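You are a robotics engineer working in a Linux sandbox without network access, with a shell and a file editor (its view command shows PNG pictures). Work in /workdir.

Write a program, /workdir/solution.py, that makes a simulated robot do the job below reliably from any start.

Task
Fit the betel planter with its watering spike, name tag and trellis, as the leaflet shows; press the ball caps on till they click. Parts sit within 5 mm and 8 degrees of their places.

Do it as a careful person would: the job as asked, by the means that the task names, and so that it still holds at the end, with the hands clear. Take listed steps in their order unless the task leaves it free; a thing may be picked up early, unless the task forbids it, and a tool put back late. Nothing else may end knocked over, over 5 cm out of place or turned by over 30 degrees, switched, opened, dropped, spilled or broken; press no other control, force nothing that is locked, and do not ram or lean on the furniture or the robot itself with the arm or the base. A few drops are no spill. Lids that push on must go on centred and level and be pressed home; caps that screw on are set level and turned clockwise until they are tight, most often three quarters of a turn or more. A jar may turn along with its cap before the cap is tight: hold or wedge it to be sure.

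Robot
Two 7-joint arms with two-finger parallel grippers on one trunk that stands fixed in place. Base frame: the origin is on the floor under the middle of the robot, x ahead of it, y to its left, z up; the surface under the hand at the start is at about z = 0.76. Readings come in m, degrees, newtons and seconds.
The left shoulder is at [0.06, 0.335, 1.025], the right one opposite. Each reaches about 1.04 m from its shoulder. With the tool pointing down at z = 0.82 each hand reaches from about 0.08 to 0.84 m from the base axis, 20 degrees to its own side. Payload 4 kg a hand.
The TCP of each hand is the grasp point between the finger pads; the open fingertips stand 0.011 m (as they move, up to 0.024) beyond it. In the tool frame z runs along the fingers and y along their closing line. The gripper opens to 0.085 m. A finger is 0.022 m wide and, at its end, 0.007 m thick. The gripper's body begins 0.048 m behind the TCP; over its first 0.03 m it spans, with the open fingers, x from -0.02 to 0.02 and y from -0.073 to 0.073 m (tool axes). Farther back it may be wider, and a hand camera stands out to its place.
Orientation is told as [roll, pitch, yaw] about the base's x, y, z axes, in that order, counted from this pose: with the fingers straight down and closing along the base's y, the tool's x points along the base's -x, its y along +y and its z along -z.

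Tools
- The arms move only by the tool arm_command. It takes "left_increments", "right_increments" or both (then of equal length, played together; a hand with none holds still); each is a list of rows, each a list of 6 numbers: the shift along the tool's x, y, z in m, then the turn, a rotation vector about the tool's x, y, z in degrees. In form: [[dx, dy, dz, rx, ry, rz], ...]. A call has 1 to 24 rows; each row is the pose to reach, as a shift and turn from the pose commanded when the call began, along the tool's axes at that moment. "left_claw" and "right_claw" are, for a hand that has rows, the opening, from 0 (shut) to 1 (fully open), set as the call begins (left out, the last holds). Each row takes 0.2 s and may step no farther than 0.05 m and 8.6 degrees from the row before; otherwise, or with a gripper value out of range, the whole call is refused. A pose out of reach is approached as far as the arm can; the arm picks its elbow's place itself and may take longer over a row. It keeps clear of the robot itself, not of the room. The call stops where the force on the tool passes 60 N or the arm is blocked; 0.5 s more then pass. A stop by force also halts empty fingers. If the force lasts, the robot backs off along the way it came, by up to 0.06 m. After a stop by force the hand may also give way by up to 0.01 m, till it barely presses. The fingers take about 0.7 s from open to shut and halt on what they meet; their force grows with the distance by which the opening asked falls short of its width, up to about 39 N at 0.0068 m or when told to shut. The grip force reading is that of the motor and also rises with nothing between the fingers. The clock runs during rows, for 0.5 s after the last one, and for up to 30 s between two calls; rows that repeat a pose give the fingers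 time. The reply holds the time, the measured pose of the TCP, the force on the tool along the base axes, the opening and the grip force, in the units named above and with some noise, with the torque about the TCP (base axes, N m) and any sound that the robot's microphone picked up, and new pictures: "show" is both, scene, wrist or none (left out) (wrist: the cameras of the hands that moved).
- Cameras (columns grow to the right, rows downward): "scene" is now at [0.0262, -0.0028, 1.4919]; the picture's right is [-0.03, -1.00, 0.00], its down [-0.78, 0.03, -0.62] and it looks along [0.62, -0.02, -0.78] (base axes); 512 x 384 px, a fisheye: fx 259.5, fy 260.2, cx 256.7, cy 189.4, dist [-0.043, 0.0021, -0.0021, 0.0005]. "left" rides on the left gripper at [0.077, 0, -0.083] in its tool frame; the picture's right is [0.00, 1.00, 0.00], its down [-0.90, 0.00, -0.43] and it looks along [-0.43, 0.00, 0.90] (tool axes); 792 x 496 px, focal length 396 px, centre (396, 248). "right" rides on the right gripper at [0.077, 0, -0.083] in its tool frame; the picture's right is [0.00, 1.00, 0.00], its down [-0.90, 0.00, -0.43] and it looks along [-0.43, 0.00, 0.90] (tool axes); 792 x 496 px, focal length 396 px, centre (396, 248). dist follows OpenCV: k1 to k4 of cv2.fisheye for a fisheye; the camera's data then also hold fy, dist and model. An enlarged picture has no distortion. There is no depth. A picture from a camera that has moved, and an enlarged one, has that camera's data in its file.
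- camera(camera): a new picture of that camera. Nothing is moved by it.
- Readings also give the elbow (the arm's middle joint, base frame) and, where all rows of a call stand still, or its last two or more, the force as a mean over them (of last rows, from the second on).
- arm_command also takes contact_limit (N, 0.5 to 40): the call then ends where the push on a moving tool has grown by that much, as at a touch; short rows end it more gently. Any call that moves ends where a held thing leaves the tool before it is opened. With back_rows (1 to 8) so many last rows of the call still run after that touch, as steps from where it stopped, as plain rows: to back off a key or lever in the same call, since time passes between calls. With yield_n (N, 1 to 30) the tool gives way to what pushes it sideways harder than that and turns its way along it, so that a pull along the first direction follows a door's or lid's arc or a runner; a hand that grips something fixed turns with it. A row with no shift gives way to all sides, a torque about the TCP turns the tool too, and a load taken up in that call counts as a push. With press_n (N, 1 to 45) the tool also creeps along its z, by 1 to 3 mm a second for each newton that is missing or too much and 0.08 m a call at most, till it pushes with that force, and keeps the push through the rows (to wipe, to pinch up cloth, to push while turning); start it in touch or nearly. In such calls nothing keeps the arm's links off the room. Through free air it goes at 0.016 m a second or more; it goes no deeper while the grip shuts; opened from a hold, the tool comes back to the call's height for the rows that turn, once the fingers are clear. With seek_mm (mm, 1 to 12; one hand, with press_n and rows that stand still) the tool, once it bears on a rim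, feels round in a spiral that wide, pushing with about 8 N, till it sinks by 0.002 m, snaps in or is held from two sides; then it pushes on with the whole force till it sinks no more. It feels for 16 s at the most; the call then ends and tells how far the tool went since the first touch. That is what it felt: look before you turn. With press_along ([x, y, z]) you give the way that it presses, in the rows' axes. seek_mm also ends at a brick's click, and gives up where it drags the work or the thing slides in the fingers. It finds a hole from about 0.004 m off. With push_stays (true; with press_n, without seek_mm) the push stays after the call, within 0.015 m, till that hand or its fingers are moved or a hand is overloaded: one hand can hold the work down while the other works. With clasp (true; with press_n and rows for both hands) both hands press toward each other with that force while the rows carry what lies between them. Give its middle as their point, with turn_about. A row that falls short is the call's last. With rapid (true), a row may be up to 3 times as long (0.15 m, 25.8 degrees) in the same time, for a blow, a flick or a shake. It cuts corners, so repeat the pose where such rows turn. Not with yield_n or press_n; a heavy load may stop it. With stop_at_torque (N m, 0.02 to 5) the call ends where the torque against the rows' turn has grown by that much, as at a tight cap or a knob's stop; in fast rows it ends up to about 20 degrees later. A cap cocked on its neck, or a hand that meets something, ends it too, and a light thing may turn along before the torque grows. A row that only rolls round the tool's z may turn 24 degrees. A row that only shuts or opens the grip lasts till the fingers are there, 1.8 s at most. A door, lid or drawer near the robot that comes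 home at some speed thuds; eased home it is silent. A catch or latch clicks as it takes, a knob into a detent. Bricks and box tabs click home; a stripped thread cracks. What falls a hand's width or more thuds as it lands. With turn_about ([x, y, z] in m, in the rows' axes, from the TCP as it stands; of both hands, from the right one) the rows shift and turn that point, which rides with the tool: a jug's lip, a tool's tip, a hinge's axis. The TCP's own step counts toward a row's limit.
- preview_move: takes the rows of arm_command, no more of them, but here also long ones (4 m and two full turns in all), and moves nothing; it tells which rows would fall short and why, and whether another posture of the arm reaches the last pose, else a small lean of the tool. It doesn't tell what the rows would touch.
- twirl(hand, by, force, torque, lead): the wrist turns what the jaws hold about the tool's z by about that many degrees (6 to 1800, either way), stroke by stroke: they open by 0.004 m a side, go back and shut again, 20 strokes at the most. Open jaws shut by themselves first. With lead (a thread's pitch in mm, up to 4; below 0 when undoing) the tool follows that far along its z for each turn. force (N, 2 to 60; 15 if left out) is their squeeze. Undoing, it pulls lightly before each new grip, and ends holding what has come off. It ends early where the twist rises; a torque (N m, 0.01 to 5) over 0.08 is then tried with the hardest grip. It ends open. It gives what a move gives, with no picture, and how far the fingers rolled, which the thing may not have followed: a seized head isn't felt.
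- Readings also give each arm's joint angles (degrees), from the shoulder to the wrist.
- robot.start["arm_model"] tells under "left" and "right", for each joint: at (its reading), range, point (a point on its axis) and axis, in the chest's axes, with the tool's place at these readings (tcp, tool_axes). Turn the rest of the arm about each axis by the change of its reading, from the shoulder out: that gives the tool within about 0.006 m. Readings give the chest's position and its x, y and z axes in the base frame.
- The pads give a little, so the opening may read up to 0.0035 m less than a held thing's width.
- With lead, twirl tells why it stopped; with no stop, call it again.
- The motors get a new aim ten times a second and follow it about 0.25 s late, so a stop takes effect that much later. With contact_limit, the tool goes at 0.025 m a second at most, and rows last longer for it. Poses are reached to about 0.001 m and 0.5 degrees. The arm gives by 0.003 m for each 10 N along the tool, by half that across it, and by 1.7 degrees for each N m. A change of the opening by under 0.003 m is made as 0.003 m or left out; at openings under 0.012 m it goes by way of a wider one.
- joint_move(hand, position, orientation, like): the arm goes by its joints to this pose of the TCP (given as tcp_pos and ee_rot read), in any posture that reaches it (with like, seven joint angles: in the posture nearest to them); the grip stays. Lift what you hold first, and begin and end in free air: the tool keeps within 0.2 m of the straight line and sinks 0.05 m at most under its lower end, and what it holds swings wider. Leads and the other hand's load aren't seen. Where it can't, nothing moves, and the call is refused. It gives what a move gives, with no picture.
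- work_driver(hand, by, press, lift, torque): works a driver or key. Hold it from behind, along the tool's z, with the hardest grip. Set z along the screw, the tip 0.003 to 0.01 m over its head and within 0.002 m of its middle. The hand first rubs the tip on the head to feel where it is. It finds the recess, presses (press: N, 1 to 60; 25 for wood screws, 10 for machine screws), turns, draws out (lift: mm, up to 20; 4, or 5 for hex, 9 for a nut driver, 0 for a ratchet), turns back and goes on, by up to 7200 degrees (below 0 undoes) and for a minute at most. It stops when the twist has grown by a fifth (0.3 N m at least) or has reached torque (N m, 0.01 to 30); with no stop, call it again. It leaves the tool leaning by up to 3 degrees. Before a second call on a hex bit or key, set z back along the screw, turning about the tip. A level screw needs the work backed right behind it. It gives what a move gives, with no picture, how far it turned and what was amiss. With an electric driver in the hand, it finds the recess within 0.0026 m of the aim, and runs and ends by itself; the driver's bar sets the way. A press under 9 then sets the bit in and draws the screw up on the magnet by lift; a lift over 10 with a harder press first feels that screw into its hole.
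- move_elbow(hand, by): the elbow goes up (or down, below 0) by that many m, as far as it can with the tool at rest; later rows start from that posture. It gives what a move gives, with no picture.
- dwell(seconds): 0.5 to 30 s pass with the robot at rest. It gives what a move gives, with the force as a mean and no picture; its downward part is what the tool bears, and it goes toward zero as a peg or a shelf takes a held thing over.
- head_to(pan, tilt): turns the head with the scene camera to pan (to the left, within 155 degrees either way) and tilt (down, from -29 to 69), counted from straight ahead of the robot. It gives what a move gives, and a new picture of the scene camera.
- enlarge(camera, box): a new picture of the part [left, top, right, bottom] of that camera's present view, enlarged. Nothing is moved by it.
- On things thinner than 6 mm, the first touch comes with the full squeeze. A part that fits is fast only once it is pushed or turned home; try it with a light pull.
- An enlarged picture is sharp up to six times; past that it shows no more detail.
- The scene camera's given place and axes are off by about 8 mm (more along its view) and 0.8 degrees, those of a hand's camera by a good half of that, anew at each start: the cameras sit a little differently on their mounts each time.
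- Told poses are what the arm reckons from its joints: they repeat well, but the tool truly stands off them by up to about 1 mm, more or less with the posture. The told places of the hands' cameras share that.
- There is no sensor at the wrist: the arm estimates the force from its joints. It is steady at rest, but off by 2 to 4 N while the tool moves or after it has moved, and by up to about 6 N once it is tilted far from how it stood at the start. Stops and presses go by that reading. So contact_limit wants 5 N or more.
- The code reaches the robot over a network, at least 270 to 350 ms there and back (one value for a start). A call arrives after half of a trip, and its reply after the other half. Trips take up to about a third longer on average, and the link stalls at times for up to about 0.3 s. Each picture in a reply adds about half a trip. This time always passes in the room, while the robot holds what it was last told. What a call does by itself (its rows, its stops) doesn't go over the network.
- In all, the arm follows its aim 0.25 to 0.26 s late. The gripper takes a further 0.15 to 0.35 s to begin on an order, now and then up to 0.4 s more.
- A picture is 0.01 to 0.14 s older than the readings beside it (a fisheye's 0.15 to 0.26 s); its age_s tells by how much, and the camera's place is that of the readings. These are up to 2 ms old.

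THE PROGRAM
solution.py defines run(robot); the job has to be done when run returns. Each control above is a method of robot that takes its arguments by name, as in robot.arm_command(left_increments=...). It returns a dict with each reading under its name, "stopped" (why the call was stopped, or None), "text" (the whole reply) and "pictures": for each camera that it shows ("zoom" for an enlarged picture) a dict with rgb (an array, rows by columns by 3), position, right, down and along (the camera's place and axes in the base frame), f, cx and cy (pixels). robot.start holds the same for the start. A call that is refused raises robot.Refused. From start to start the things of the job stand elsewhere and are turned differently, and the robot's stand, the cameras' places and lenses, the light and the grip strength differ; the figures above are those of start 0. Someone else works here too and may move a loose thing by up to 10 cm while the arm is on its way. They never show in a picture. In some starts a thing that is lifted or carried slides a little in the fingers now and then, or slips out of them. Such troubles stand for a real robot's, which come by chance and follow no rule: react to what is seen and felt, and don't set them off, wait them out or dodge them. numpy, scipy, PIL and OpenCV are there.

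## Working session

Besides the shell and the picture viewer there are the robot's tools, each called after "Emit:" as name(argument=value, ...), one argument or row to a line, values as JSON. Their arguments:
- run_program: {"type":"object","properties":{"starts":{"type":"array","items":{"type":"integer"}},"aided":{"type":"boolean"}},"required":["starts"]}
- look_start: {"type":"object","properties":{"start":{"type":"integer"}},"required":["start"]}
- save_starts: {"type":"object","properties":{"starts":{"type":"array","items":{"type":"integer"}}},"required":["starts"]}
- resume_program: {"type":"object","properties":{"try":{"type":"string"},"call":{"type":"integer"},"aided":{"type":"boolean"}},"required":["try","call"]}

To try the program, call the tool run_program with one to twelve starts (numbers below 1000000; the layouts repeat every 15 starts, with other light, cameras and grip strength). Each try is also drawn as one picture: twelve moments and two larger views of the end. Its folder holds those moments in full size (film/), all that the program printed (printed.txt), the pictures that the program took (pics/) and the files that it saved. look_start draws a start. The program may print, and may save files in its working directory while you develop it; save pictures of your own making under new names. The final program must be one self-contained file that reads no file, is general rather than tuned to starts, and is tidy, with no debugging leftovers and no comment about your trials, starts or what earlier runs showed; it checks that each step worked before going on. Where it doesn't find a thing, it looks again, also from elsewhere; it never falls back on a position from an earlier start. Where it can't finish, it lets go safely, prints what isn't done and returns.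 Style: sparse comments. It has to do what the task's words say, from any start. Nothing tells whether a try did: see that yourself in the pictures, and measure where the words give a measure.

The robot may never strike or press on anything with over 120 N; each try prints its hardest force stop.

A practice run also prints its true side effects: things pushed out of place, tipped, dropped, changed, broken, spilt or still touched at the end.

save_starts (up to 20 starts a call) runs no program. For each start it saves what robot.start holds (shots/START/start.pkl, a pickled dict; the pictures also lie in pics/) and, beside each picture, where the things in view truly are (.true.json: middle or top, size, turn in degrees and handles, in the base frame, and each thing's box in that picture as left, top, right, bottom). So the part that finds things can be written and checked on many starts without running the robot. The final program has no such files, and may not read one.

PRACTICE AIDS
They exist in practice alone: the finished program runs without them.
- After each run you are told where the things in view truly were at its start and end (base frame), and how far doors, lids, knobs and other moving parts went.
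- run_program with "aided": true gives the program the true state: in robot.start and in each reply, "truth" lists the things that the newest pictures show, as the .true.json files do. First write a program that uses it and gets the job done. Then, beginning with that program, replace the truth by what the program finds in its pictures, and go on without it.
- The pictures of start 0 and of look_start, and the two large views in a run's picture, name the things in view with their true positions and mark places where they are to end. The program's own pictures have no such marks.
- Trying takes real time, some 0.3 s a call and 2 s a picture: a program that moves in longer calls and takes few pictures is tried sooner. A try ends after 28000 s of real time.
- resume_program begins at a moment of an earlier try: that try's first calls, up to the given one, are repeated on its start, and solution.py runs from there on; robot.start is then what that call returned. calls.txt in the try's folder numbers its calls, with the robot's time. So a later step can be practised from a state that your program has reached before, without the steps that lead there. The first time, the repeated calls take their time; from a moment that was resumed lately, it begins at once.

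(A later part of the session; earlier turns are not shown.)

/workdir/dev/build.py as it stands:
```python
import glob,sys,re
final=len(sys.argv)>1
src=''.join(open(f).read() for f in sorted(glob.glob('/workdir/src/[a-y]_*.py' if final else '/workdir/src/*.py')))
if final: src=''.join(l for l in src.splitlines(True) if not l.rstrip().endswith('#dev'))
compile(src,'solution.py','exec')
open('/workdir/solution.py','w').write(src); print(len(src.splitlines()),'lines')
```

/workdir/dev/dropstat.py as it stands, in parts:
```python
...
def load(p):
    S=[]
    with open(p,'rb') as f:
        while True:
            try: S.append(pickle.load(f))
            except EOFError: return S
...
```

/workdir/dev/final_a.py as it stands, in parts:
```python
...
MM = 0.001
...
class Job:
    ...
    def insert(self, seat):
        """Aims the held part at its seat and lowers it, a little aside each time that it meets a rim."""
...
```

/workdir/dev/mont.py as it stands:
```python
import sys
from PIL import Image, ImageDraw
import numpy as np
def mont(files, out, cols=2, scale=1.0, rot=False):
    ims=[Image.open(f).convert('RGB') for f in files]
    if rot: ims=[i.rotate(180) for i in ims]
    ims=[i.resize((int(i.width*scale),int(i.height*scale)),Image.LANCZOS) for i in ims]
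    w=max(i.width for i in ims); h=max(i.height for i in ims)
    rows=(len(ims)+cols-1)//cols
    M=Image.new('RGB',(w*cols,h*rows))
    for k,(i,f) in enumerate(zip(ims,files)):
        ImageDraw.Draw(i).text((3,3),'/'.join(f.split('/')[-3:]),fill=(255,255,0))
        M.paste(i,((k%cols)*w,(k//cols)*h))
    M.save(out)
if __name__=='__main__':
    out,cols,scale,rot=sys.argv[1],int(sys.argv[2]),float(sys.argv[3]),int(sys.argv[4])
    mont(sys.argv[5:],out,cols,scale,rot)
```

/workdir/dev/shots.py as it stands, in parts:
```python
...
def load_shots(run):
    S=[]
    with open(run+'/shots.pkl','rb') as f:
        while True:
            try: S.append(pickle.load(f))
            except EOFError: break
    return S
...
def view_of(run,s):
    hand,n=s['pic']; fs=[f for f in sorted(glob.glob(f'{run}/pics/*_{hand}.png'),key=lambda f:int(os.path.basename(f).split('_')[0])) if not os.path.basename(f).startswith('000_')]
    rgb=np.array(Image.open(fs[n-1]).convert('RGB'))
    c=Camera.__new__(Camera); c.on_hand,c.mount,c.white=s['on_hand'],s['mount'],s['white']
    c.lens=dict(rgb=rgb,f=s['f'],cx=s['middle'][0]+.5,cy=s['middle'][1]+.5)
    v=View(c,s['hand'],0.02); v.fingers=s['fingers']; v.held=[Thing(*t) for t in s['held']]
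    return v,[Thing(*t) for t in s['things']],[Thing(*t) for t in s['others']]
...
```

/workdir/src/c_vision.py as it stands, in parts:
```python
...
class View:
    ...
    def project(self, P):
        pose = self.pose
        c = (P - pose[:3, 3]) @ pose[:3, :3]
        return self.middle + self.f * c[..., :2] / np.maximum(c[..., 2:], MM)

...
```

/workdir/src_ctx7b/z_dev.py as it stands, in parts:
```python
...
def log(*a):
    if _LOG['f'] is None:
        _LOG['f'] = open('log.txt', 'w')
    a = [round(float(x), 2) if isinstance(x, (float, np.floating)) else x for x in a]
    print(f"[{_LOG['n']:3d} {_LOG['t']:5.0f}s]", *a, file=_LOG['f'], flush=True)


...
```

View /tmp/s.png

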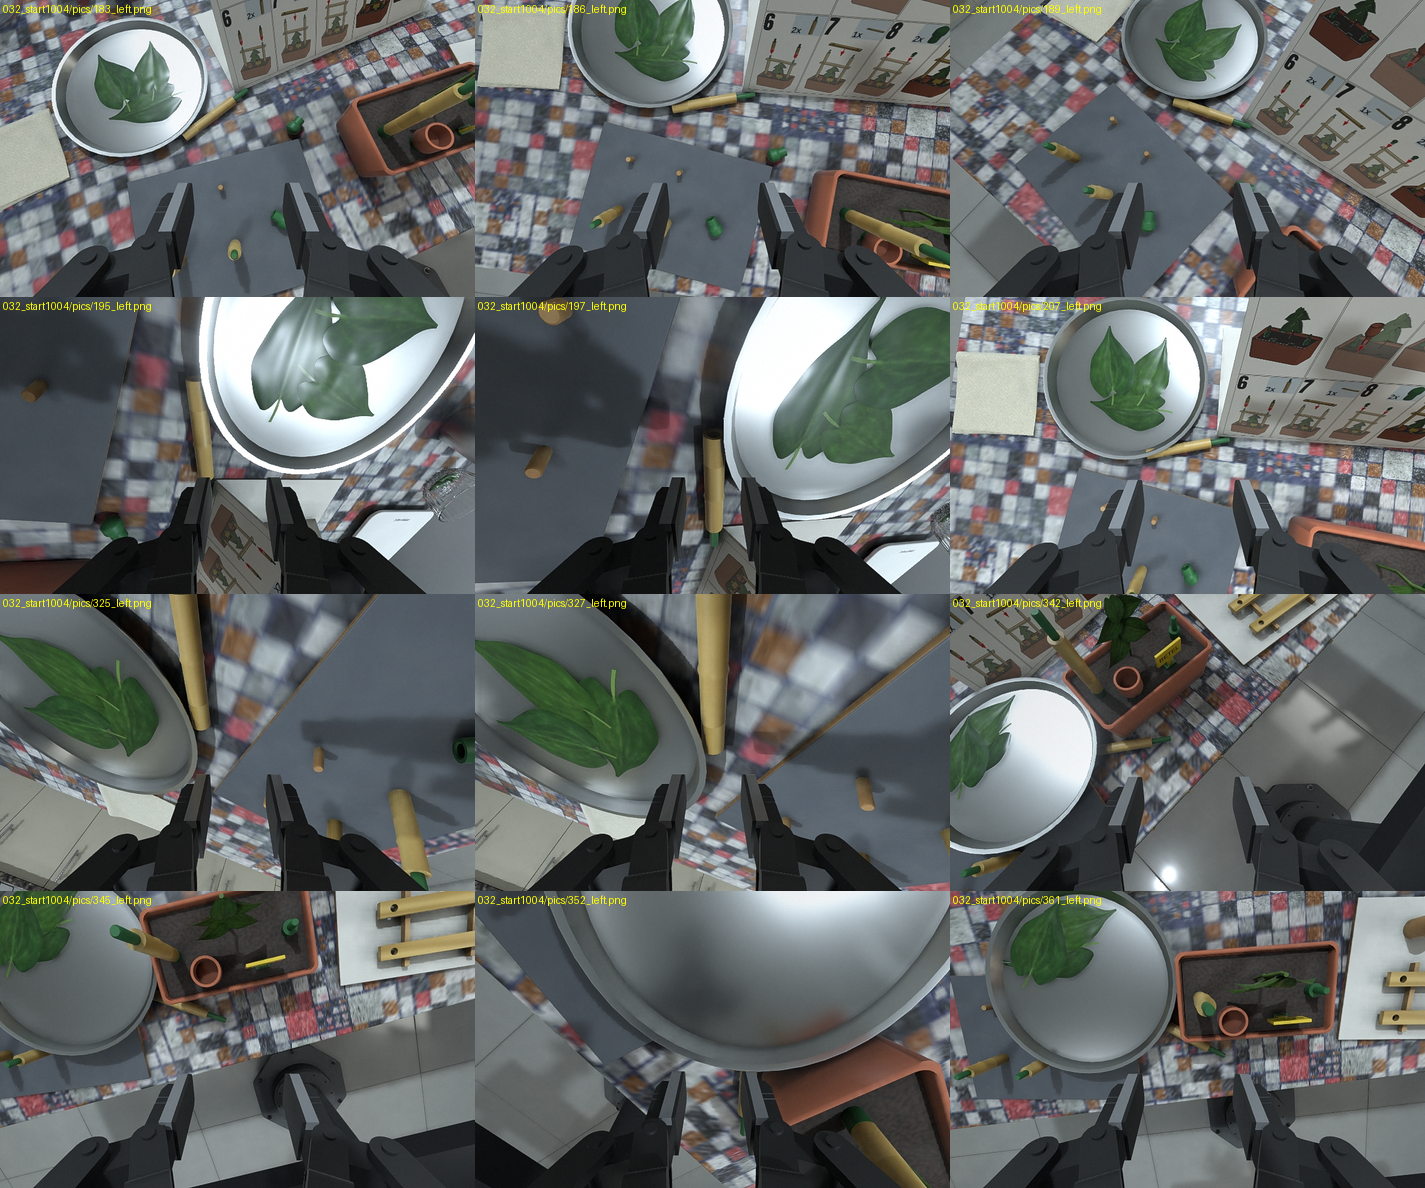

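```bash
cd /workdir && cat runs/02[6-9]*/log.txt runs/03*/log.txt 2>/dev/null | grep "\] gap" | awk '{w=$NF; g=$(NF-1); printf "%s %.1f\n", w, g-w}' | sort -n | python -c "
import sys,collections,numpy as np
d=collections.defaultdict(list)
for l in sys.stdin:
    w,g=map(float,l.split()); d[w].append(g)
for w,g in d.items():
    g=np.array(g); ok=g[abs(g)<3]
    print(w,len(g),len(ok),np.percentile(ok,[0,5,50,95,100]) if len(ok) else '', g[abs(g)>=3])
"; sed -n 140,152p runs/032_start1004/calls.txt | tr '\n' ';'; echo; sed -n 283,297p runs/032_start1004/calls.txt | tr '\n' ';'
ls shots | sort -n | tr '\n' ' '; python - <<'EOF'
import glob,sys
sys.path.insert(0,'dev')
from mont import mont
fs=[]
for s in range(1000,1012):
    p=sorted(glob.glob(f'runs/032_start{s}/pics/0*_left.png'))[2]
    fs.append(p)
mont(fs,'/tmp/s.png',4,0.45)
EOF
```

```text
4.0 49 49 [-0.2 -0.2  0.   0.1  0.2] []
12.0 2 2 [0. 0. 0. 0. 0.] []
17.0 137 137 [-1.3 -0.7 -0.3 -0.2 -0.1] []
22.0 65 65 [-0.1  -0.08  0.    0.1   0.1 ] []
22.6 66 54 [-0.3   -0.235  0.2    0.3    0.3  ] [14.1 14.1 14.1 14.1 14.1 14.1 14.1 14.1 14.6 14.6 14.6 14.6]
31.0 1 1 [-0.2 -0.2 -0.2 -0.2 -0.2] []
36.0 51 51 [-1.3 -1.2 -0.3  0.   0.1] []
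46.0 15 15 [-0.1 -0.1  0.   0.1  0.1] []
140 300.9 s camera;141 303.5 s arm_command;142 304.0 s camera;143 306.7 s arm_command;144 307.1 s camera;145 310.6 s arm_command;146 312.4 s arm_command;147 314.4 s arm_command;148 316.9 s joint_move;149 318.7 s arm_command;150 321.8 s joint_move;151 324.7 s joint_move;152 325.2 s camera;
283 744.3 s arm_command;284 744.7 s camera;285 748.2 s arm_command;286 754.0 s arm_command;287 756.0 s arm_command;288 758.8 s joint_move;289 760.9 s joint_move;290 762.5 s joint_move;291 765.0 s joint_move;292 767.5 s arm_command;293 768.9 s arm_command;294 770.8 s arm_command;295 772.5 s arm_command;296 775.8 s joint_move;297 779.1 s joint_move;0 1 2 3 4 5 6 7 8 9 10 11 12 13 14 
```

View /tmp/s.png

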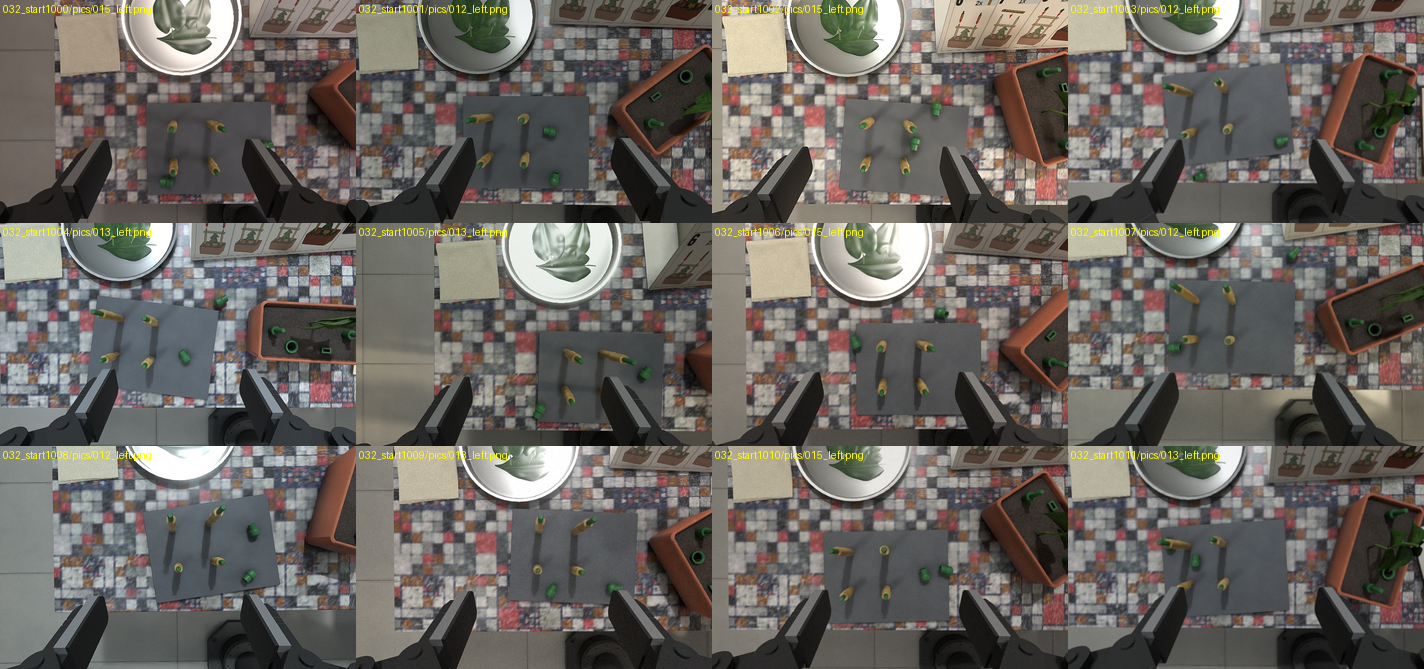

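```bash
cd /workdir && python - <<'EOF'
import glob,sys
sys.path.insert(0,'dev')
from mont import mont
fs=[]
for s in (1000,1002,1004,1005):
    p=sorted(glob.glob(f'runs/032_start{s}/pics/0*_right.png'))
    fs+= [p[2],p[3],p[4]]
mont(fs,'/tmp/s.png',3,0.55)
EOF
cat > solution.py <<'EOF'
def run(robot):
    print(robot.start['text'][:900])
    robot.camera(camera='left')
    r = robot.arm_command(left_increments=[[0, 0, -0.011 * i, 0, 0, 0] for i in range(1, 6)], show='wrist')
    print(r['text'][:900])
    print(robot.dwell(seconds=2)['text'][:600])
EOF
```

```text
(no output)
```

View /tmp/s.png

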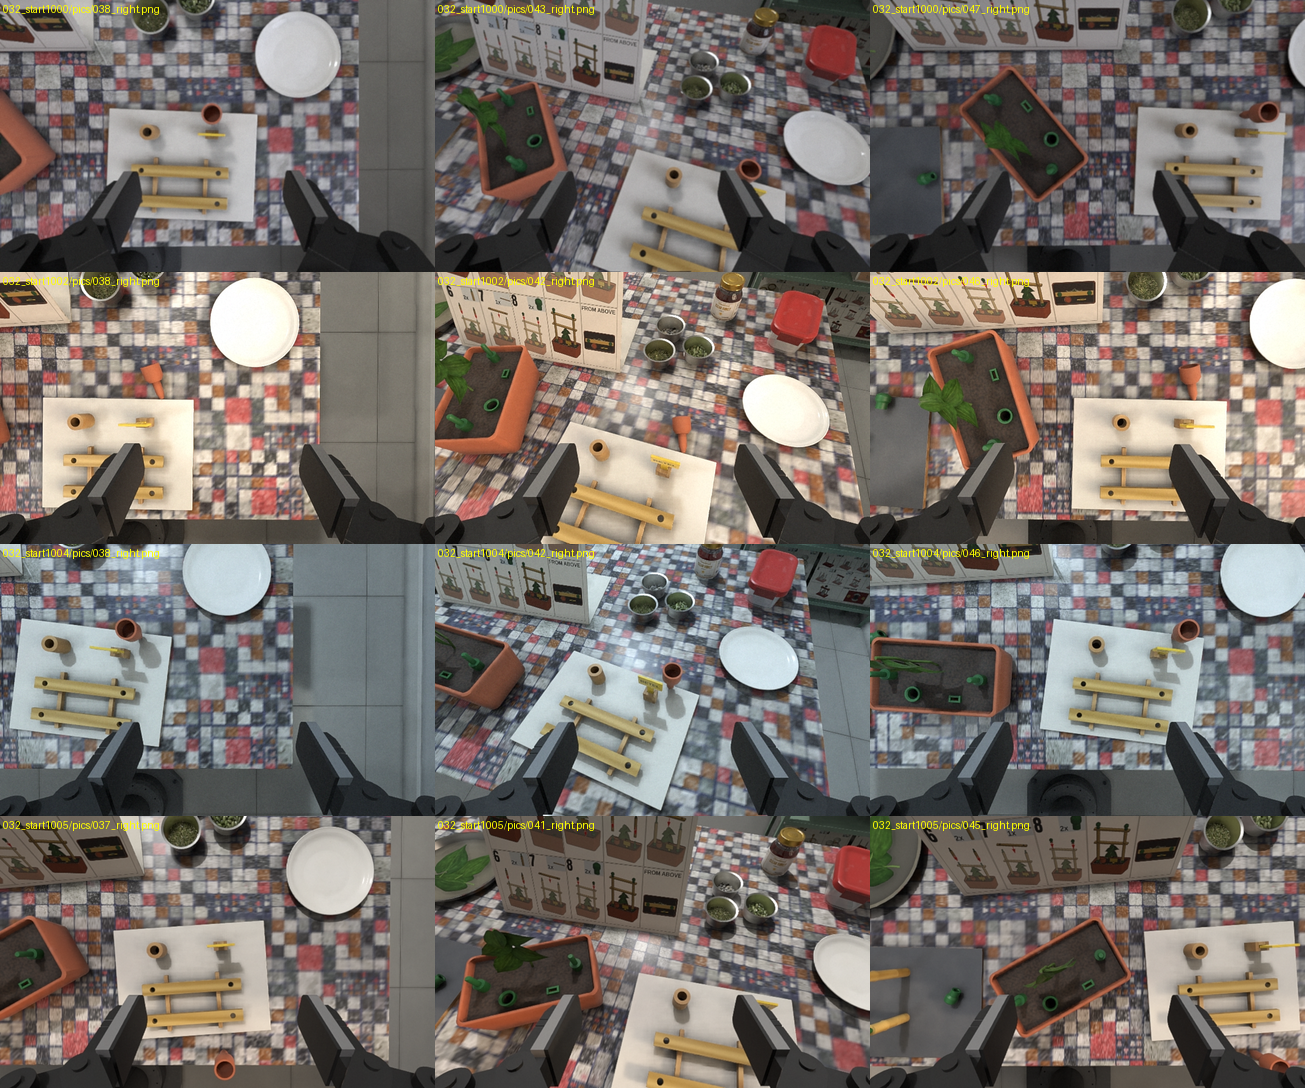

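Emit:
resume_program(
  try="032_start1004",
  call=286,
)

```text
start 1004: the program ran to its end; ended at 760 s after 3 calls; force stops 0; side effects: thali was pushed out of place; thali is still touched; trellis long0 is still touched; picture: runs/034_start1004/film.png
truly, at the start (base frame, m): betel planter middle [0.657, 0.154, 0.854], turned -93.0 degrees; long cane middle [0.693, 0.562, 0.839], turned -97.0 degrees; rung middle [0.577, -0.156, 0.782], turned -97.0 degrees; short cane middle [0.603, 0.573, 0.812], turned -97.0 degrees; long cane middle [0.682, 0.477, 0.839], turned -97.0 degrees; rung middle [0.636, -0.164, 0.782], turned -97.0 degrees; short cane middle [0.592, 0.489, 0.812], turned -97.0 degrees; watering spike middle [0.737, -0.265, 0.802], turned 156.0 degrees; name tag middle [0.703, -0.232, 0.807], turned -97.0 degrees; ball cap middle [0.734, 0.319, 0.771], turned 40.0 degrees; ball cap middle [0.602, 0.407, 0.78], turned -147.0 degrees; cane board middle [0.622, 0.485, 0.775], turned -97.0 degrees
truly, at the end (base frame, m): betel planter middle [0.657, 0.154, 0.854], turned -93.0 degrees; long cane middle [0.801, 0.414, 0.817], turned -163.0 degrees; rung middle [0.576, -0.156, 0.782], turned -97.0 degrees; short cane middle [0.603, 0.573, 0.812], turned -97.0 degrees; long cane middle [0.661, 0.228, 0.922], turned -131.0 degrees; rung middle [0.636, -0.164, 0.782], turned -97.0 degrees; short cane middle [0.592, 0.489, 0.812], turned -97.0 degrees; watering spike middle [0.628, 0.192, 0.839], turned -162.0 degrees; name tag middle [0.62, 0.121, 0.839], turned -93.0 degrees; ball cap middle [0.601, 0.408, 0.78], turned 157.0 degrees; fresh betel leaf middle [0.895, 0.531, 0.789], its own corners [[0.875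, 0.473, 0.795], [0.931, 0.482, 0.784], [0.894, 0.596, 0.785], [0.891, 0.595, 0.786]], 100% lying open; steel thali middle [0.906, 0.52, 0.794], turned -97.0 degrees; cane board middle [0.622, 0.485, 0.775], turned -97.0 degrees; fresh betel leaf middle [0.963, 0.488, 0.778], its own corners [[0.931, 0.532, 0.783], [0.911, 0.486, 0.789], [0.964, 0.461, 0.78], [0.984, 0.506, 0.773]], 100% lying open; fresh betel leaf middle [0.955, 0.56, 0.776], its own corners [[0.901, 0.585, 0.784], [0.909, 0.524, 0.789], [0.964, 0.526, 0.777], [0.956, 0.595, 0.773]], 100% lying open; leaflet middle [0.943, 0.186, 0.893], turned -86.0 degrees
time: 754.0
left_tcp_pos: [0.7857, 0.4941, 0.7925]
left_ee_rot: [-16.2, -19.3, 113.3]
left_force: [0.0, 0.6, 3.3]
left_mean force: [-0.05, 0.6, 3.14]
left_moment: [0.01, -0.01, 0.32]
left_finger_gap: 0.0194
left_gripper_force: 31.7
left_joint angles: [-3.5, 68.4, -0.2, 41.5, 26.5, 63.1, 62.2]
left_elbow: [0.45, 0.3591, 1.18]
right_tcp_pos: [0.3004, -0.5789, 1.0999]
right_ee_rot: [0.2, 4.9, 125.0]
right_force: [-1.9, -1.0, 0.9]
right_mean force: [-1.83, -1.01, 0.87]
right_moment: [0.22, -0.33, 0.03]
right_finger_gap: 0.0119
right_gripper_force: 0.0
right_joint angles: [-54.1, 1.4, -9.1, 95.4, 1.3, 78.5, -10.1]
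right_elbow: [0.061, -0.341, 1.445]
left joints allow a turn about the tool's z of: [120.0, -260.0]
chest position: [-0.0001, 0.0001, 1.0248]
chest axes: [[1.0, 0.0, 0.0001], [0.0, 1.0, 0.0], [-0.0001, 0.0, 1.0]]
head pan, tilt: [1.2, 39.6]
time: 756.5
left_tcp_pos: [0.7778, 0.4708, 0.8397]
left_ee_rot: [-15.7, -19.4, 113.0]
left_force: [0.7, -0.3, -3.8]
left_moment: [0.2, 0.3, 0.15]
left_finger_gap: 0.0187
left_gripper_force: 32.0
left_joint angles: [-1.7, 64.0, -0.6, 42.5, 26.1, 67.4, 62.4]
left_elbow: [0.4381, 0.3472, 1.21]
right_tcp_pos: [0.3006, -0.5788, 1.0999]
right_ee_rot: [0.2, 4.8, 125.0]
right_force: [-1.9, -1.3, 0.8]
right_moment: [0.26, -0.33, 0.02]
right_finger_gap: 0.0119
right_gripper_force: 0.2
right_joint angles: [-54.1, 1.4, -9.1, 95.4, 1.3, 78.5, -10.1]
right_elbow: [0.061, -0.341, 1.445]
left joints allow a turn about the tool's z of: [120.0, -260.0]
chest position: [-0.0, 0.0001, 1.0248]
chest axes: [[1.0, 0.0, 0.0], [0.0, 1.0, 0.0], [0.0, 0.0, 1.0]]
head pan, tilt: [1.2, 39.6]
time: 759.6
left_tcp_pos: [0.7779, 0.4712, 0.8397]
left_ee_rot: [-16.0, -19.5, 113.1]
left_force: [1.8, -0.1, -3.4]
left_mean force: [1.59, -0.6, -3.21]
left_moment: [0.15, 0.33, 0.48]
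left_finger_gap: 0.0187
left_gripper_force: 31.6
left_joint angles: [-1.7, 63.8, -0.5, 42.8, 26.2, 67.0, 62.1]
left_elbow: [0.437, 0.3458, 1.21]
right_tcp_pos: [0.3006, -0.5788, 1.0999]
right_ee_rot: [0.2, 4.9, 125.0]
right_force: [-1.8, -1.0, 0.9]
right_mean force: [-1.82, -1.06, 0.88]
right_moment: [0.21, -0.32, 0.04]
right_finger_gap: 0.0119
right_gripper_force: 0.2
right_joint angles: [-54.1, 1.4, -9.1, 95.4
```

```bash
cd /workdir && python dev/build.py >/dev/null; cat dev/dropplan.py; echo ------; cat dev/offline.py; echo ------; cat dev/z_drop.py; echo -----; cat dev/dropset.py | head -50
```

```text
exec(open('/workdir/dev/offline.py').read().split("\nif __name__")[0])
_s=open('/workdir/dev/dropset.py').read().split("\nif __name__")[0].split('\n',1)[1]
exec(open('/workdir/dev/shots.py').read().split("if __name__")[0].split("load.py').read())")[1]); exec(_s)
def scene(d,first):
    m=Mock(0); m.start=pickle.load(open(d['run']+'/start.pkl','rb')); job=Job(m); w=job.world; w.table=d['table']; w.keep_out={}
    for k,p in d['before']:
        t=Thing(k,p)
        if k in PARTS:
            if any(k==k2 and np.allclose(p,p2) for k2,p2 in first): w.loose.append(t)
        elif k in('leaflet','clutter'): w.keep_out[k]=t
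        else: w.fixed[k]=t
    for a in job.arms: setq(a,np.radians([-58,1,-13,95,1,78,-10]))
    planter=w.fixed['planter']
    far_first = sorted(PEGS, key=lambda x: -x * planter.pose[0, 0])
    lower = [Seat('long cane', 25, (planter, (x, 0, 115))) for x in far_first]
    joints = [(seat.part, (0, 0, 143)) for seat in lower]
    upper = [Seat('short cane', 25, joint) for joint in joints]
    tips = [(seat.part, (0, 0, 89)) for seat in upper]
    job.seats = [Seat('spike', 35, (planter, (*SOCKET, 80))), Seat('tag', 40.5, (planter, (*SLOT, 80.5))),*lower, Seat('rung', 33, *joints), *upper, Seat('rung', 19, *tips),*(Seat('cap', 11, tip) for tip in tips)]
    mine=[s for s in job.seats if s.kind==d['kind']]; left=sum(p.kind==d['kind'] for p in w.loose)
    seat=mine[0] if left else mine[-1]
    for s in job.seats[:job.seats.index(seat)]: s.part.pose=s.pose; w.mounted.append(s.part)
    if d['kind']=='short cane' or d['kind']=='cap': pass
    return job,seat
def refind(d,job):
    views=[view_of(d['run'],s)[0] for s in d['shots']]
    w=World(); w.table=d['table']; w.fixed=job.world.fixed; w.loose=[Thing(k,p) for k,p in d['before'] if k in PARTS]
    return w.find(d['kind'],views,1)
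def cases():
    first={}
    for d in samples():
        first.setdefault(d['run'],d['before'])
        if d['true'] and d['true']['centre'][2]>.7: yield d,first[d['run']]
_r=Arm.route
def route(s,goal,margin):
    r=_r(s,goal,margin)
    if r is None and margin<.01:
        T=s.chain.forward(np.array([s.q,goal]))[0]; B=s.balls
        per=[{t.kind:round(float(clearance(apply(h,B[:,:3]),B[:,3],[t],0).min()/MM),1) for t in s.world.things if clearance(apply(h,B[:,:3]),B[:,3],[t],0).min()<.02} for h in T]
        print('   noroute',bool(s.hold),(s.q/DEG).round(),(goal/DEG).round(),T[:,:3,3].round(2).tolist(),per)
    return r
Arm.route=route
if __name__=='__main__':
    a=sys.argv[1:]
    for i,(d,first) in enumerate(cases()):
        if (a[0] in '01' and i%2!=int(a[0])) or (a[0] not in '01' and d['name'] not in a): continue
        job,seat=scene(d,first); w=job.world; t0=time.time()
        f=refind(d,job)
        if not f or norm(f[0].centre-d['true']['centre'])>.012: print(d['name'],d['kind'],'NOT FOUND',flush=True); continue
        others=[p for p in w.loose if p.kind==seat.kind]
        for p in others: p.kind='other'
        w.loose.append(f[0])
        try: msg=sim(job,seat)
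        except Failed as e: msg='FAILED '+str(e)
        print(d['name'],d['kind'],d['true']['tilt'],msg,f'T{time.time()-t0:.0f}',flush=True)
------
import os,json,warnings; warnings.simplefilter('ignore')
exec(open('/workdir/dev/load.py').read())
class Mock:
    class Refused(Exception): pass
    def __init__(s,n): s.start=pickle.load(open(f'/workdir/shots/{n}/start.pkl','rb'))
def setq(arm,q):
    T=arm.chain.forward(q[None])[0][0]; arm.reply=dict(arm.reply); arm.reply[arm.name+'_joint angles']=list(q/DEG); arm.reply[arm.name+'_tcp_pos']=T[:3,3]
    arm.reply[arm.name+'_ee_rot']=Rotation.from_matrix(T[:3,:3]@FINGERS_DOWN).as_euler('xyz',degrees=True); arm.aim=T
Arm.hop=lambda s,goal,q:setq(s,q)
def _line(s,*goals,**k):
    for g in goals: setq(s,s.posture(g,s.q))
Arm.line=_line
def _jaws(s,g): s.reply=dict(s.reply); s.reply[s.name+'_finger_gap']=g
Arm.jaws=_jaws
def build(n):
    truth={}
    for f in glob.glob(f'/workdir/shots/{n}/pics/*.true.json'):
        for t in json.load(open(f))['things']: truth[(t['name'],tuple(t['centre']))]=t
    if os.path.exists(f'/workdir/runs/014_start{n}/log.pkl'):
        for r in pickle.load(open(f'/workdir/runs/014_start{n}/log.pkl','rb')):
            for t in r['truth']:
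                if not any(k[0]==t['name'] and norm(np.array(k[1])-t['centre'])<.02 for k in truth): truth[(t['name'],tuple(t['centre']))]=t
    truth=list(truth.values()); job=Job(Mock(n)); w=job.world
    for t in true_things(truth):
        if t.kind in PARTS: w.loose.append(t)
        else: w.fixed[t.kind]=t
    w.gone=lambda *a:False; w.find=lambda *a:[]; w.take_stock([])
    p=w.fixed['planter'].pose[:3,3]
    w.keep_out={'leaflet':Thing('leaflet',frame(p+0.18*EX)@spin(30,EY)),'clutter':Thing('clutter',frame((max(p[0]+.3,.95),0,.76)))}
    for a in job.arms: setq(a,np.radians([-58,1,-13,95,1,78,-10]))
    planter=w.fixed['planter']
    far_first = sorted(PEGS, key=lambda x: -x * planter.pose[0, 0])
    lower = [Seat('long cane', 25, (planter, (x, 0, 115))) for x in far_first]
    joints = [(seat.part, (0, 0, 143)) for seat in lower]
    upper = [Seat('short cane', 25, joint) for joint in joints]
    tips = [(seat.part, (0, 0, 89)) for seat in upper]
    job.seats = [Seat('spike', 35, (planter, (*SOCKET, 80))), Seat('tag', 40.5, (planter, (*SLOT, 80.5))),*lower, Seat('rung', 33, *joints), *upper, Seat('rung', 19, *tips),*(Seat('cap', 11, tip) for tip in tips)]
    return job
def sim(job,seat):
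    w=job.world; t0=time.time(); msg=''
    for attempt in range(4):
        parts=sorted([p for p in w.loose if p.kind==seat.kind],key=lambda p:norm(p.centre-seat.pose[:3,3])); target=seat
        if seat.kind=='tag' and parts[0].pose[2,2]<.7: target=Seat('tag',30,(w.fixed['rack'],(60,65,38)))
        for limit in (EASY,np.inf):
            plan=next(filter(None,(job.plan(p,target,limit) for p in parts)),None)
            if plan: break
            plan,t2=next(filter(None,(job.detour(p,[target],limit) for p in parts)),(None,None))
            if plan: target=t2; break
        if not plan: return msg+'NO PLAN'
        arm,part,part.pose,hand,width,q,_=plan
        msg+=f"{arm.name[0]}{'W' if width>.04 else ''} c{job.cost:.1f} t{np.arctan2(hand[0,2]+hand[1,2],-hand[2,2])/DEG:.0f}"
        job.use(arm); arm.jaws(width+OPEN_TO_TAKE); above=part.pose@hand@offset(z=-100)
        S=job.sights([(part,(part.pose@hand@offset(z=12))[:3,3])],above,arm.posture(above,q)); arm.travel(*S[0]); msg+=f' s{len(S)}'
        w.loose.remove(part); arm.jaws(width); arm.line(above,part.pose@hand); arm.hold=Hold(part.kind,inv(hand),width); arm.line(shifted(arm.aim,UP*LIFT))
        pl=job.easiest_placing(target)
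        if not pl: return msg+' NO PLACING'
        hover=shifted(target.poses[pl[0]]@hand,UP*(target.depth+.018))
        if isinstance(target,Seat):
            S=job.sights([(t,e) for (t,_),e in zip(target.mouths,target.entries)],hover,arm.posture(hover,pl.q)); arm.travel(*S[0]); msg+=f'{len(S)}'
        else: arm.travel(hover,arm.posture(hover,pl.q))
        msg+=f' h{pl.shy/MM:.0f}' if pl.shy>2*MM else ''; arm.line(hover,shifted(target.poses[pl[0]]@hand,UP*pl.shy)); arm.hold=None; arm.jaws(width+OPEN_TO_LEAVE); arm.line(arm.aim@offset(z=-50))
        if target is seat: break
        part.pose=target.poses[pl[0]]; part=min(part.settled() or [Thing('rung',part.pose@spin(-np.sign(part.pose[2,1])*55,EX))],key=lambda c:norm(c.pose[2,:3]-part.pose[2,:3])); w.loose.append(part); msg+=f' LAID t{np.arccos(part.pose[2,2])/DEG:.0f} '
    seat.part.pose=seat.pose; w.mounted.append(seat.part)
    if seat.kind=='cap':
        global log
        out=[]; log=lambda *a: out.append(a) if a[0]=='PRESS' else None
        a,touch,q=job.pressing(seat); job.use(a); a.jaws(0); hover=shifted(touch,.04*UP); S=job.sights([(seat.part,seat.part.centre)],hover,a.posture(hover,q)); a.travel(*S[0]); a.line(hover)
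        msg+=f' P{out[0][1][0]}{len(S)}'; log=lambda *a:None
    return msg+f' {time.time()-t0:.0f}s'
if __name__=='__main__':
  for n in map(int,sys.argv[1:]):
    job=build(n); pl=job.world.fixed['planter'].pose; out=[]
    for seat in job.seats:
        try: out.append(seat.kind[:5]+':'+sim(job,seat))
        except Failed as f: out.append(seat.kind[:5]+':FAILED '+str(f)); job.arm.hold=None; job.world.mounted.append(seat.part)
    print(n,pl[:2,3],round(np.arctan2(pl[1,0],pl[0,0])/DEG),' | '.join(out),flush=True)
------


# practice only: let go of parts on the way, to exercise the recovery
_take, _dropped = Job.take, collections.Counter()
_DROP = {'spike': 1, 'tag': 1, 'long cane': 2, 'rung': 1, 'short cane': 1, 'cap': 2}


def _take_and_drop(self, plan):
    _take(self, plan)
    kind, arm = plan.part.kind, self.arm
    seats = [s for s in self.seats if s.kind == kind]
    if not self.seats or _dropped[kind] or sum(s.part in self.world.mounted for s in seats) + 1 != _DROP[kind]:
        return
    _dropped[kind] += 1
    rng = np.random.default_rng(int(abs(arm.q[0]) * 1e6))
    way = (self.world.fixed['planter'].centre - arm.pose[:3, 3]) * (1, 1, 0)
    share = rng.uniform(0.2, 0.6)
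    goals = [shifted(arm.pose, way * s + UP * u) for s in (share, share * 0.7, share * 0.4) for u in (0.03, 0.07)]
    arm.visit(goals, np.arange(6) * 2.0)
    log('PRACTICE DROP', kind, arm.pose[:3, 3])
    arm.jaws(arm.hold.width + 0.025)
    arm.jaws(0)
    raise Failed('practice drop')


Job.take = _take_and_drop
-----
exec(open('/workdir/dev/shots.py').read().split("if __name__")[0])
def loadall(p):
    S=[]
    with open(p,'rb') as f:
        while True:
            try: S.append(pickle.load(f))
            except EOFError: return S
def samples(pat='026_start*'):
    for run in sorted(glob.glob('/workdir/runs/'+pat)):
        S=load_shots(run)
        for i,d in enumerate(loadall(run+'/drops.pkl')):
            d.update(run=run,name=run[-2:]+'.'+str(i),start=int(run.split('start')[1]),shots=[s for s in S if s['name']=='look' and d['calls'][0]<s['call']<=d['calls'][1]])
            d['true']=d['truth'][-1] if d['truth'] else None
            new=[Thing(k,p) for k,p in d['after'] if k==d['kind'] and not any(k==k2 and np.allclose(p,p2) for k2,p2 in d['before'])]
            d['found']=min(new,key=lambda t:norm(t.centre-d['true']['centre'])) if new and d['true'] else None
            yield d
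if __name__=='__main__':
    n=0; bad=[]
    for d in samples():
        n+=1; t,f=d['true'],d['found']
        if not t: print(d['name'],d['kind'],'no truth'); continue
        if not f: print(d['name'],d['kind'],'NOT FOUND',t['centre'],t['tilt']); bad.append(d); continue
        tilt=np.arccos(f.pose[2,2].clip(-1,1))/DEG; e=(f.centre-t['centre'])/MM
        if d['kind']=='rung': tilt=min(tilt,180-tilt); t['tilt']=min(t['tilt'],180-t['tilt'])
        if abs(tilt-t['tilt'])>5 or (norm(e)>3 and t['tilt']<1) or norm(e)>9: print(d['name'],d['kind'],'err',e.round(1),'tilt',round(tilt),t['tilt']); bad.append(d)
    print(n); ims=[]
    for d in bad:
        if d['true']['centre'][2]<.7: continue
        v,_,others=view_of(d['run'],d['shots'][min(1,len(d['shots'])-1)])
        im=draw(v,[d['found']] if d['found'] else [],others,box=(np.array(d['true']['centre']),.1,225)); cv2.putText(im,d['name']+' '+d['kind'],(4,14),0,0.5,(255,255,0),1); ims.append(im)
    pack(ims,'/tmp/s.png')
```

```bash
cd /workdir && sed -n 1,25p dev/shots.py; cat > dev/bare.py <<'EOF'
exec(open('/workdir/dev/shots.py').read().split("if __name__")[0])
CELL=2*MM
GRID=np.stack(np.meshgrid(np.arange(0.3,1.1,CELL),np.arange(-0.9,0.9,CELL),indexing='ij'),-1)
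def bare_cloth(views,table):
    P=np.dstack([GRID,np.full(GRID.shape[:2],table)])
    mean=lambda a: cv2.blur(a,(W,W))
    tops=[]
    for view in views:
        top=cv2.remap(view.image,view.project(P).astype('f4'),None,cv2.INTER_LINEAR)
        top=np.log(top.sum(2)+30)
        top-=cv2.GaussianBlur(top,(0,0),2)
        inside=(np.abs(view.project(P)-view.middle)<view.middle-12).all(2)
        tops.append(top*inside/np.sqrt(mean(top*top)+FLOOR))
    return np.max([mean(a*b) for a,b in itertools.combinations(tops,2)],0)
W=9; FLOOR=3e-4
if __name__=='__main__':
    ims=[]
    for run in sys.argv[1:]:
        S=load_shots(run); looks=[s for s in S if s['name']=='look']
        views=[view_of(run,s)[0] for s in looks[:10]]
        for v in views:
            later=[s for s in looks[10:] if s['pic'][0]==v.name][0] if hasattr(v,'name') else None
        for v,s in zip(views,looks):
            later=next(x for x in looks[10:] if x['pic'][0]==s['pic'][0]); v.camera.mount=later['mount']; v.camera.white=later['white']
        t0=time.time(); n=bare_cloth(views,0.76); print(time.time()-t0)
        im=cv2.applyColorMap((n.clip(0,1)*255).astype('u1'),cv2.COLORMAP_JET)[::-1,::-1,::-1]
        ims.append(im)
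    cv2.imwrite('/tmp/s.png',np.vstack(ims)[...,::-1])
EOF
python dev/bare.py runs/033_start1004 runs/028_start100
```

```text
import sys,os; sys.path.insert(0,'/workdir/dev')
exec(open('/workdir/dev/load.py').read())
def load_shots(run):
    S=[]
    with open(run+'/shots.pkl','rb') as f:
        while True:
            try: S.append(pickle.load(f))
            except EOFError: break
    return S
def load_truth(run):
    S=[]
    with open(run+'/truth.pkl','rb') as f:
        while True:
            try: S.append(pickle.load(f))
            except EOFError: break
    return S
def view_of(run,s):
    hand,n=s['pic']; fs=[f for f in sorted(glob.glob(f'{run}/pics/*_{hand}.png'),key=lambda f:int(os.path.basename(f).split('_')[0])) if not os.path.basename(f).startswith('000_')]
    rgb=np.array(Image.open(fs[n-1]).convert('RGB'))
    c=Camera.__new__(Camera); c.on_hand,c.mount,c.white=s['on_hand'],s['mount'],s['white']
    c.lens=dict(rgb=rgb,f=s['f'],cx=s['middle'][0]+.5,cy=s['middle'][1]+.5)
    v=View(c,s['hand'],0.02); v.fingers=s['fingers']; v.held=[Thing(*t) for t in s['held']]
    return v,[Thing(*t) for t in s['things']],[Thing(*t) for t in s['others']]
if __name__=='__main__':
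    run,a,b=sys.argv[1],int(sys.argv[2]),int(sys.argv[3]); names=sys.argv[4].split(',') if len(sys.argv)>4 else None
0.6807892322540283
0.5765860080718994
```

View /tmp/s.png

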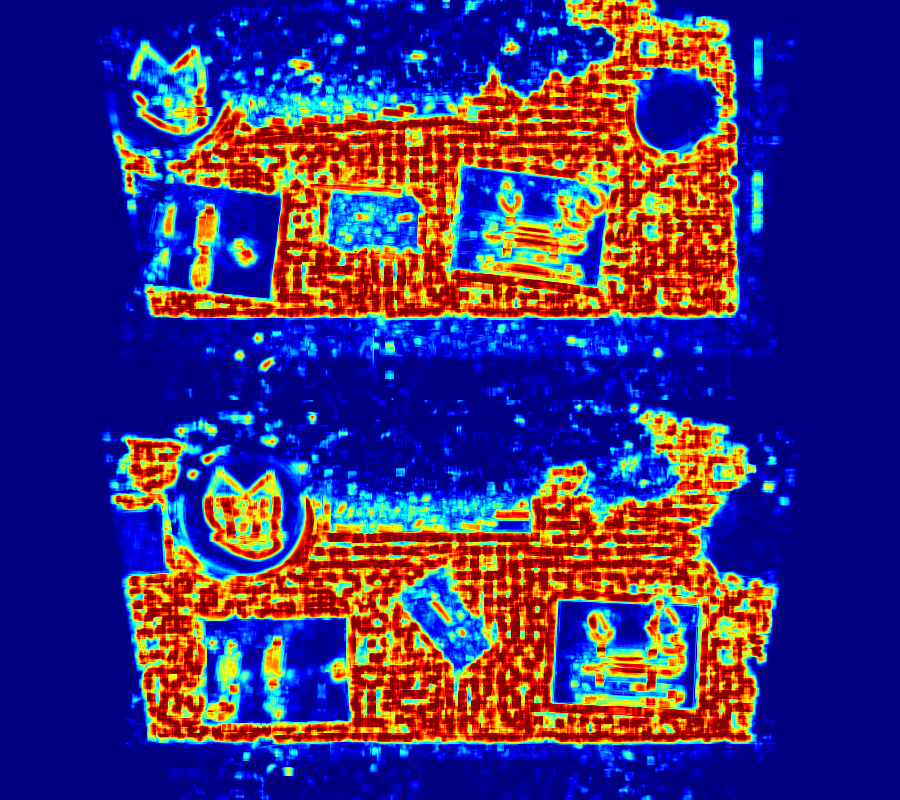

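```bash
cd /workdir && python - <<'EOF'
import glob,json,pickle
seen=set()
for f in glob.glob('shots/*/pics/*.true.json'):
    for t in json.load(open(f))['things']:
        if t['name'] not in seen: seen.add(t['name']); print({k:v for k,v in t.items() if k in('name','centre','size')})
for f in glob.glob('runs/02[3-9]*/truth.pkl'):
    with open(f,'rb') as h:
        while True:
            try: n,T=pickle.load(h)
            except EOFError: break
            for t in T:
                if t['name'] not in seen or ('thali' in t['name'] and f not in seen): seen.add(t['name']); seen.add(f); print(f,{k:v for k,v in t.items() if k in('name','centre','size')})
EOF
```

```text
{'name': 'betel planter', 'centre': [0.764, 0.032, 0.854], 'size': [0.21, 0.12, 0.187]}
{'name': 'long cane', 'centre': [0.721, 0.428, 0.839], 'size': [0.017, 0.017, 0.143]}
{'name': 'rung', 'centre': [0.62, -0.247, 0.782], 'size': [0.19, 0.022, 0.008]}
{'name': 'short cane', 'centre': [0.632, 0.416, 0.812], 'size': [0.017, 0.017, 0.089]}
{'name': 'watering spike', 'centre': [0.551, -0.198, 0.794], 'size': [0.036, 0.036, 0.068]}
{'name': 'name tag', 'centre': [0.755, -0.307, 0.807], 'size': [0.046, 0.004, 0.078]}
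{'name': 'ball cap', 'centre': [0.713, 0.241, 0.78], 'size': [0.023, 0.023, 0.031]}
{'name': 'rung board', 'centre': [0.69, -0.247, 0.782], 'size': [0.3, 0.22, 0.045]}
{'name': 'cane board', 'centre': [0.563, 0.345, 0.775], 'size': [0.3, 0.22, 0.03]}
runs/023_start14/truth.pkl {'name': 'fresh betel leaf', 'centre': [0.871, 0.554, 0.765]}
runs/023_start14/truth.pkl {'name': 'leaflet', 'centre': [0.943, 0.187, 0.893], 'size': [0.42, 0.193, 0.265]}
runs/023_start14/truth.pkl {'name': 'side plate', 'centre': [0.86, -0.435, 0.77], 'size': [0.17, 0.167, 0.02]}
runs/023_start14/truth.pkl {'name': 'steel cup of fennel seeds', 'centre': [0.93, -0.15, 0.78], 'size': [0.074, 0.072, 0.04]}
runs/023_start14/truth.pkl {'name': 'steel cup of cardamom pods', 'centre': [0.965, -0.235, 0.78], 'size': [0.074, 0.072, 0.04]}
runs/023_start14/truth.pkl {'name': 'steel cup of rock sugar', 'centre': [1.02, -0.155, 0.78], 'size': [0.074, 0.072, 0.04]}
runs/023_start14/truth.pkl {'name': 'steel thali', 'centre': [0.92, 0.56, 0.771], 'size': [0.278, 0.271, 0.023]}
runs/023_start14/truth.pkl {'name': 'napkin', 'centre': [0.86, 0.785, 0.762]}
runs/024_start35/truth.pkl {'name': 'lid', 'centre': [1.15, -0.33, 0.852], 'size': [0.06, 0.059, 0.014]}
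runs/026_start74/truth.pkl {'name': 'steel thali', 'centre': [0.92, 0.56, 0.771], 'size': [0.278, 0.271, 0.023]}
runs/026_start61/truth.pkl {'name': 'steel thali', 'centre': [0.87, 0.46, 0.771], 'size': [0.278, 0.271, 0.023]}
runs/026_start71/truth.pkl {'name': 'steel thali', 'centre': [0.87, 0.56, 0.771], 'size': [0.278, 0.271, 0.023]}
runs/026_start71/truth.pkl {'name': 'honey jar', 'centre': [1.1, -0.28, 0.808], 'size': [0.07, 0.07, 0.096]}
runs/029_start116/truth.pkl {'name': 'steel thali', 'centre': [0.87, 0.56, 0.771], 'size': [0.278, 0.271, 0.023]}
runs/024_start22/truth.pkl {'name': 'steel thali', 'centre': [0.87, 0.46, 0.771], 'size': [0.278, 0.271, 0.023]}
runs/024_start37/truth.pkl {'name': 'steel thali', 'centre': [0.87, 0.46, 0.771], 'size': [0.278, 0.271, 0.023]}
runs/023_start20/truth.pkl {'name': 'steel thali', 'centre': [0.92, 0.51, 0.771], 'size': [0.278, 0.271, 0.023]}
runs/025_start55/truth.pkl {'name': 'steel thali', 'centre': [0.87, 0.41, 0.771], 'size': [0.278, 0.271, 0.023]}
runs/025_start55/truth.pkl {'name': 'food box', 'centre': [1.06, -0.6, 0.79], 'size': [0.162, 0.09, 0.061]}
runs/027_start83/truth.pkl {'name': 'steel thali', 'centre': [0.87, 0.41, 0.771], 'size': [0.278, 0.271, 0.023]}
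runs/027_start83/truth.pkl {'name': 'kitchen scale', 'centre': [1.155, 0.09, 0.769], 'size': [0.17, 0.22, 0.018]}
runs/027_start83/truth.pkl {'name': 'kitchen scale tare button', 'centre': [1.21, 0.004, 0.779]}
runs/026_start68/truth.pkl {'name': 'steel thali', 'centre': [0.87, 0.41, 0.771], 'size': [0.278, 0.271, 0.023]}
runs/024_start41/truth.pkl {'name': 'steel thali', 'centre': [0.87, 0.56, 0.771], 'size': [0.278, 0.271, 0.023]}
runs/023_start21/truth.pkl {'name': 'steel thali', 'centre': [0.92, 0.56, 0.771], 'size': [0.278, 0.271, 0.023]}
runs/024_start39/truth.pkl {'name': 'steel thali', 'centre': [0.92, 0.41, 0.771], 'size': [0.278, 0.271, 0.023]}
runs/029_start102/truth.pkl {'name': 'steel thali', 'centre': [0.87, 0.51, 0.771], 'size': [0.278, 0.271, 0.023]}
runs/024_start27/truth.pkl {'name': 'steel thali', 'centre': [0.87, 0.51, 0.771], 'size': [0.278, 0.271, 0.023]}
runs/023_start16/truth.pkl {'name': 'steel thali', 'centre': [0.87, 0.46, 0.771], 'size': [0.278, 0.271, 0.023]}
runs/025_start46/truth.pkl {'name': 'steel thali', 'centre': [0.87, 0.46, 0.771], 'size': [0.278, 0.271, 0.023]}
runs/026_start62/truth.pkl {'name': 'steel thali', 'centre': [0.97, 0.56, 0.771], 'size': [0.278, 0.271, 0.023]}
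runs/027_start79/truth.pkl {'name': 'steel thali', 'centre': [0.92, 0.46, 0.771], 'size': [0.278, 0.271, 0.023]}
runs/025_start57/truth.pkl {'name': 'steel thali', 'centre': [0.87, 0.51, 0.771], 'size': [0.278, 0.271, 0.023]}
runs/029_start99/truth.pkl {'name': 'steel thali', 'centre': [0.92, 0.41, 0.771], 'size': [0.278, 0.271, 0.023]}
runs/026_start60/truth.pkl {'name': 'steel thali', 'centre': [0.87, 0.36, 0.771], 'size': [0.278, 0.271, 0.023]}
runs/024_start30/truth.pkl {'name': 'steel thali', 'centre': [0.87, 0.36, 0.771], 'size': [0.278, 0.271, 0.023]}
runs/023_start24/truth.pkl {'name': 'steel thali', 'centre': [0.92, 0.41, 0.771], 'size': [0.278, 0.271, 0.023]}
runs/023_start22/truth.pkl {'name': 'steel thali', 'centre': [0.87, 0.46, 0.771], 'size': [0.278, 0.271, 0.023]}
runs/027_start80/truth.pkl {'name': 'steel thali', 'centre': [0.92, 0.51, 0.771], 'size': [0.278, 0.271, 0.023]}
runs/025_start54/truth.pkl {'name': 'steel thali', 'centre': [0.92, 0.41, 0.771], 'size': [0.278, 0.271, 0.023]}
runs/024_start32/truth.pkl {'name': 'steel thali', 'centre': [0.97, 0.56, 0.771], 'size': [0.278, 0.271, 0.023]}
runs/024_start32/truth.pkl {'name': 'steel tumbler', 'centre': [1.215, 0.515, 0.809], 'size': [0.078, 0.076, 0.098]}
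runs/026_start67/truth.pkl {'name': 'steel thali', 'centre': [0.87, 0.46, 0.771], 'size': [0.278, 0.271, 0.023]}
runs/027_start75/truth.pkl {'name': 'steel thali', 'centre': [0.87, 0.36, 0.771], 'size': [0.278, 0.271, 0.023]}
runs/026_start64/truth.pkl {'name': 'steel thali', 'centre': [0.92, 0.46, 0.771], 'size': [0.278, 0.271, 0.023]}
runs/024_start43/truth.pkl {'name': 'steel thali', 'centre': [0.92, 0.56, 0.771], 'size': [0.278, 0.271, 0.023]}
runs/023_start19/truth.pkl {'name': 'steel thali', 'centre': [0.92, 0.46, 0.771], 'size': [0.278, 0.271, 0.023]}
runs/024_start40/truth.pkl {'name': 'steel thali', 'centre': [0.87, 0.41, 0.771], 'size': [0.278, 0.271, 0.023]}
runs/026_start66/truth.pkl {'name': 'steel thali', 'centre': [0.92, 0.56, 0.771], 'size': [0.278, 0.271, 0.023]}
runs/027_start76/truth.pkl {'name': 'steel thali', 'centre': [0.87, 0.46, 0.771], 'size': [0.278, 0.271, 0.023]}
runs/023_start29/truth.pkl {'name': 'steel thali', 'centre': [0.92, 0.56, 0.771], 'size': [0.278, 0.271, 0.023]}
runs/023_start27/truth.pkl {'name': 'steel thali', 'centre': [0.87, 0.51, 0.771], 'size': [0.278, 0.271, 0.023]}
runs/023_start18/truth.pkl {'name': 'steel thali', 'centre': [0.97, 0.41, 0.771], 'size': [0.278, 0.271, 0.023]}
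runs/024_start31/truth.pkl {'name': 'steel thali', 'centre': [0.87, 0.46, 0.771], 'size': [0.278, 0.271, 0.023]}
runs/024_start33/truth.pkl {'name': 'steel thali', 'centre': [0.97, 0.41, 0.771], 'size': [0.278, 0.271, 0.023]}
runs/023_start15/truth.pkl {'name': 'steel thali', 'centre': [0.87, 0.36, 0.771], 'size': [0.278, 0.271, 0.023]}
runs/023_start23/truth.pkl {'name': 'steel thali', 'centre': [0.87, 0.41, 0.771], 'size': [0.278, 0.271, 0.023]}
runs/025_start45/truth.pkl {'name': 'steel thali', 'centre': [0.87, 0.36, 0.771], 'size': [0.278, 0.271, 0.023]}
runs/026_start63/truth.pkl {'name': 'steel thali', 'centre': [0.97, 0.41, 0.771], 'size': [0.278, 0.271, 0.023]}
runs/026_start65/truth.pkl {'name': 'steel thali', 'centre': [0.92, 0.51, 0.771], 'size': [0.278, 0.271, 0.023]}
runs/029_start100/truth.pkl {'name': 'steel thali', 'centre': [0.87, 0.41, 0.771], 'size': [0.278, 0.271, 0.023]}
runs/026_start70/truth.pkl {'name': 'steel thali', 'centre': [0.87, 0.41, 0.771], 'size': [0.278, 0.271, 0.023]}
```

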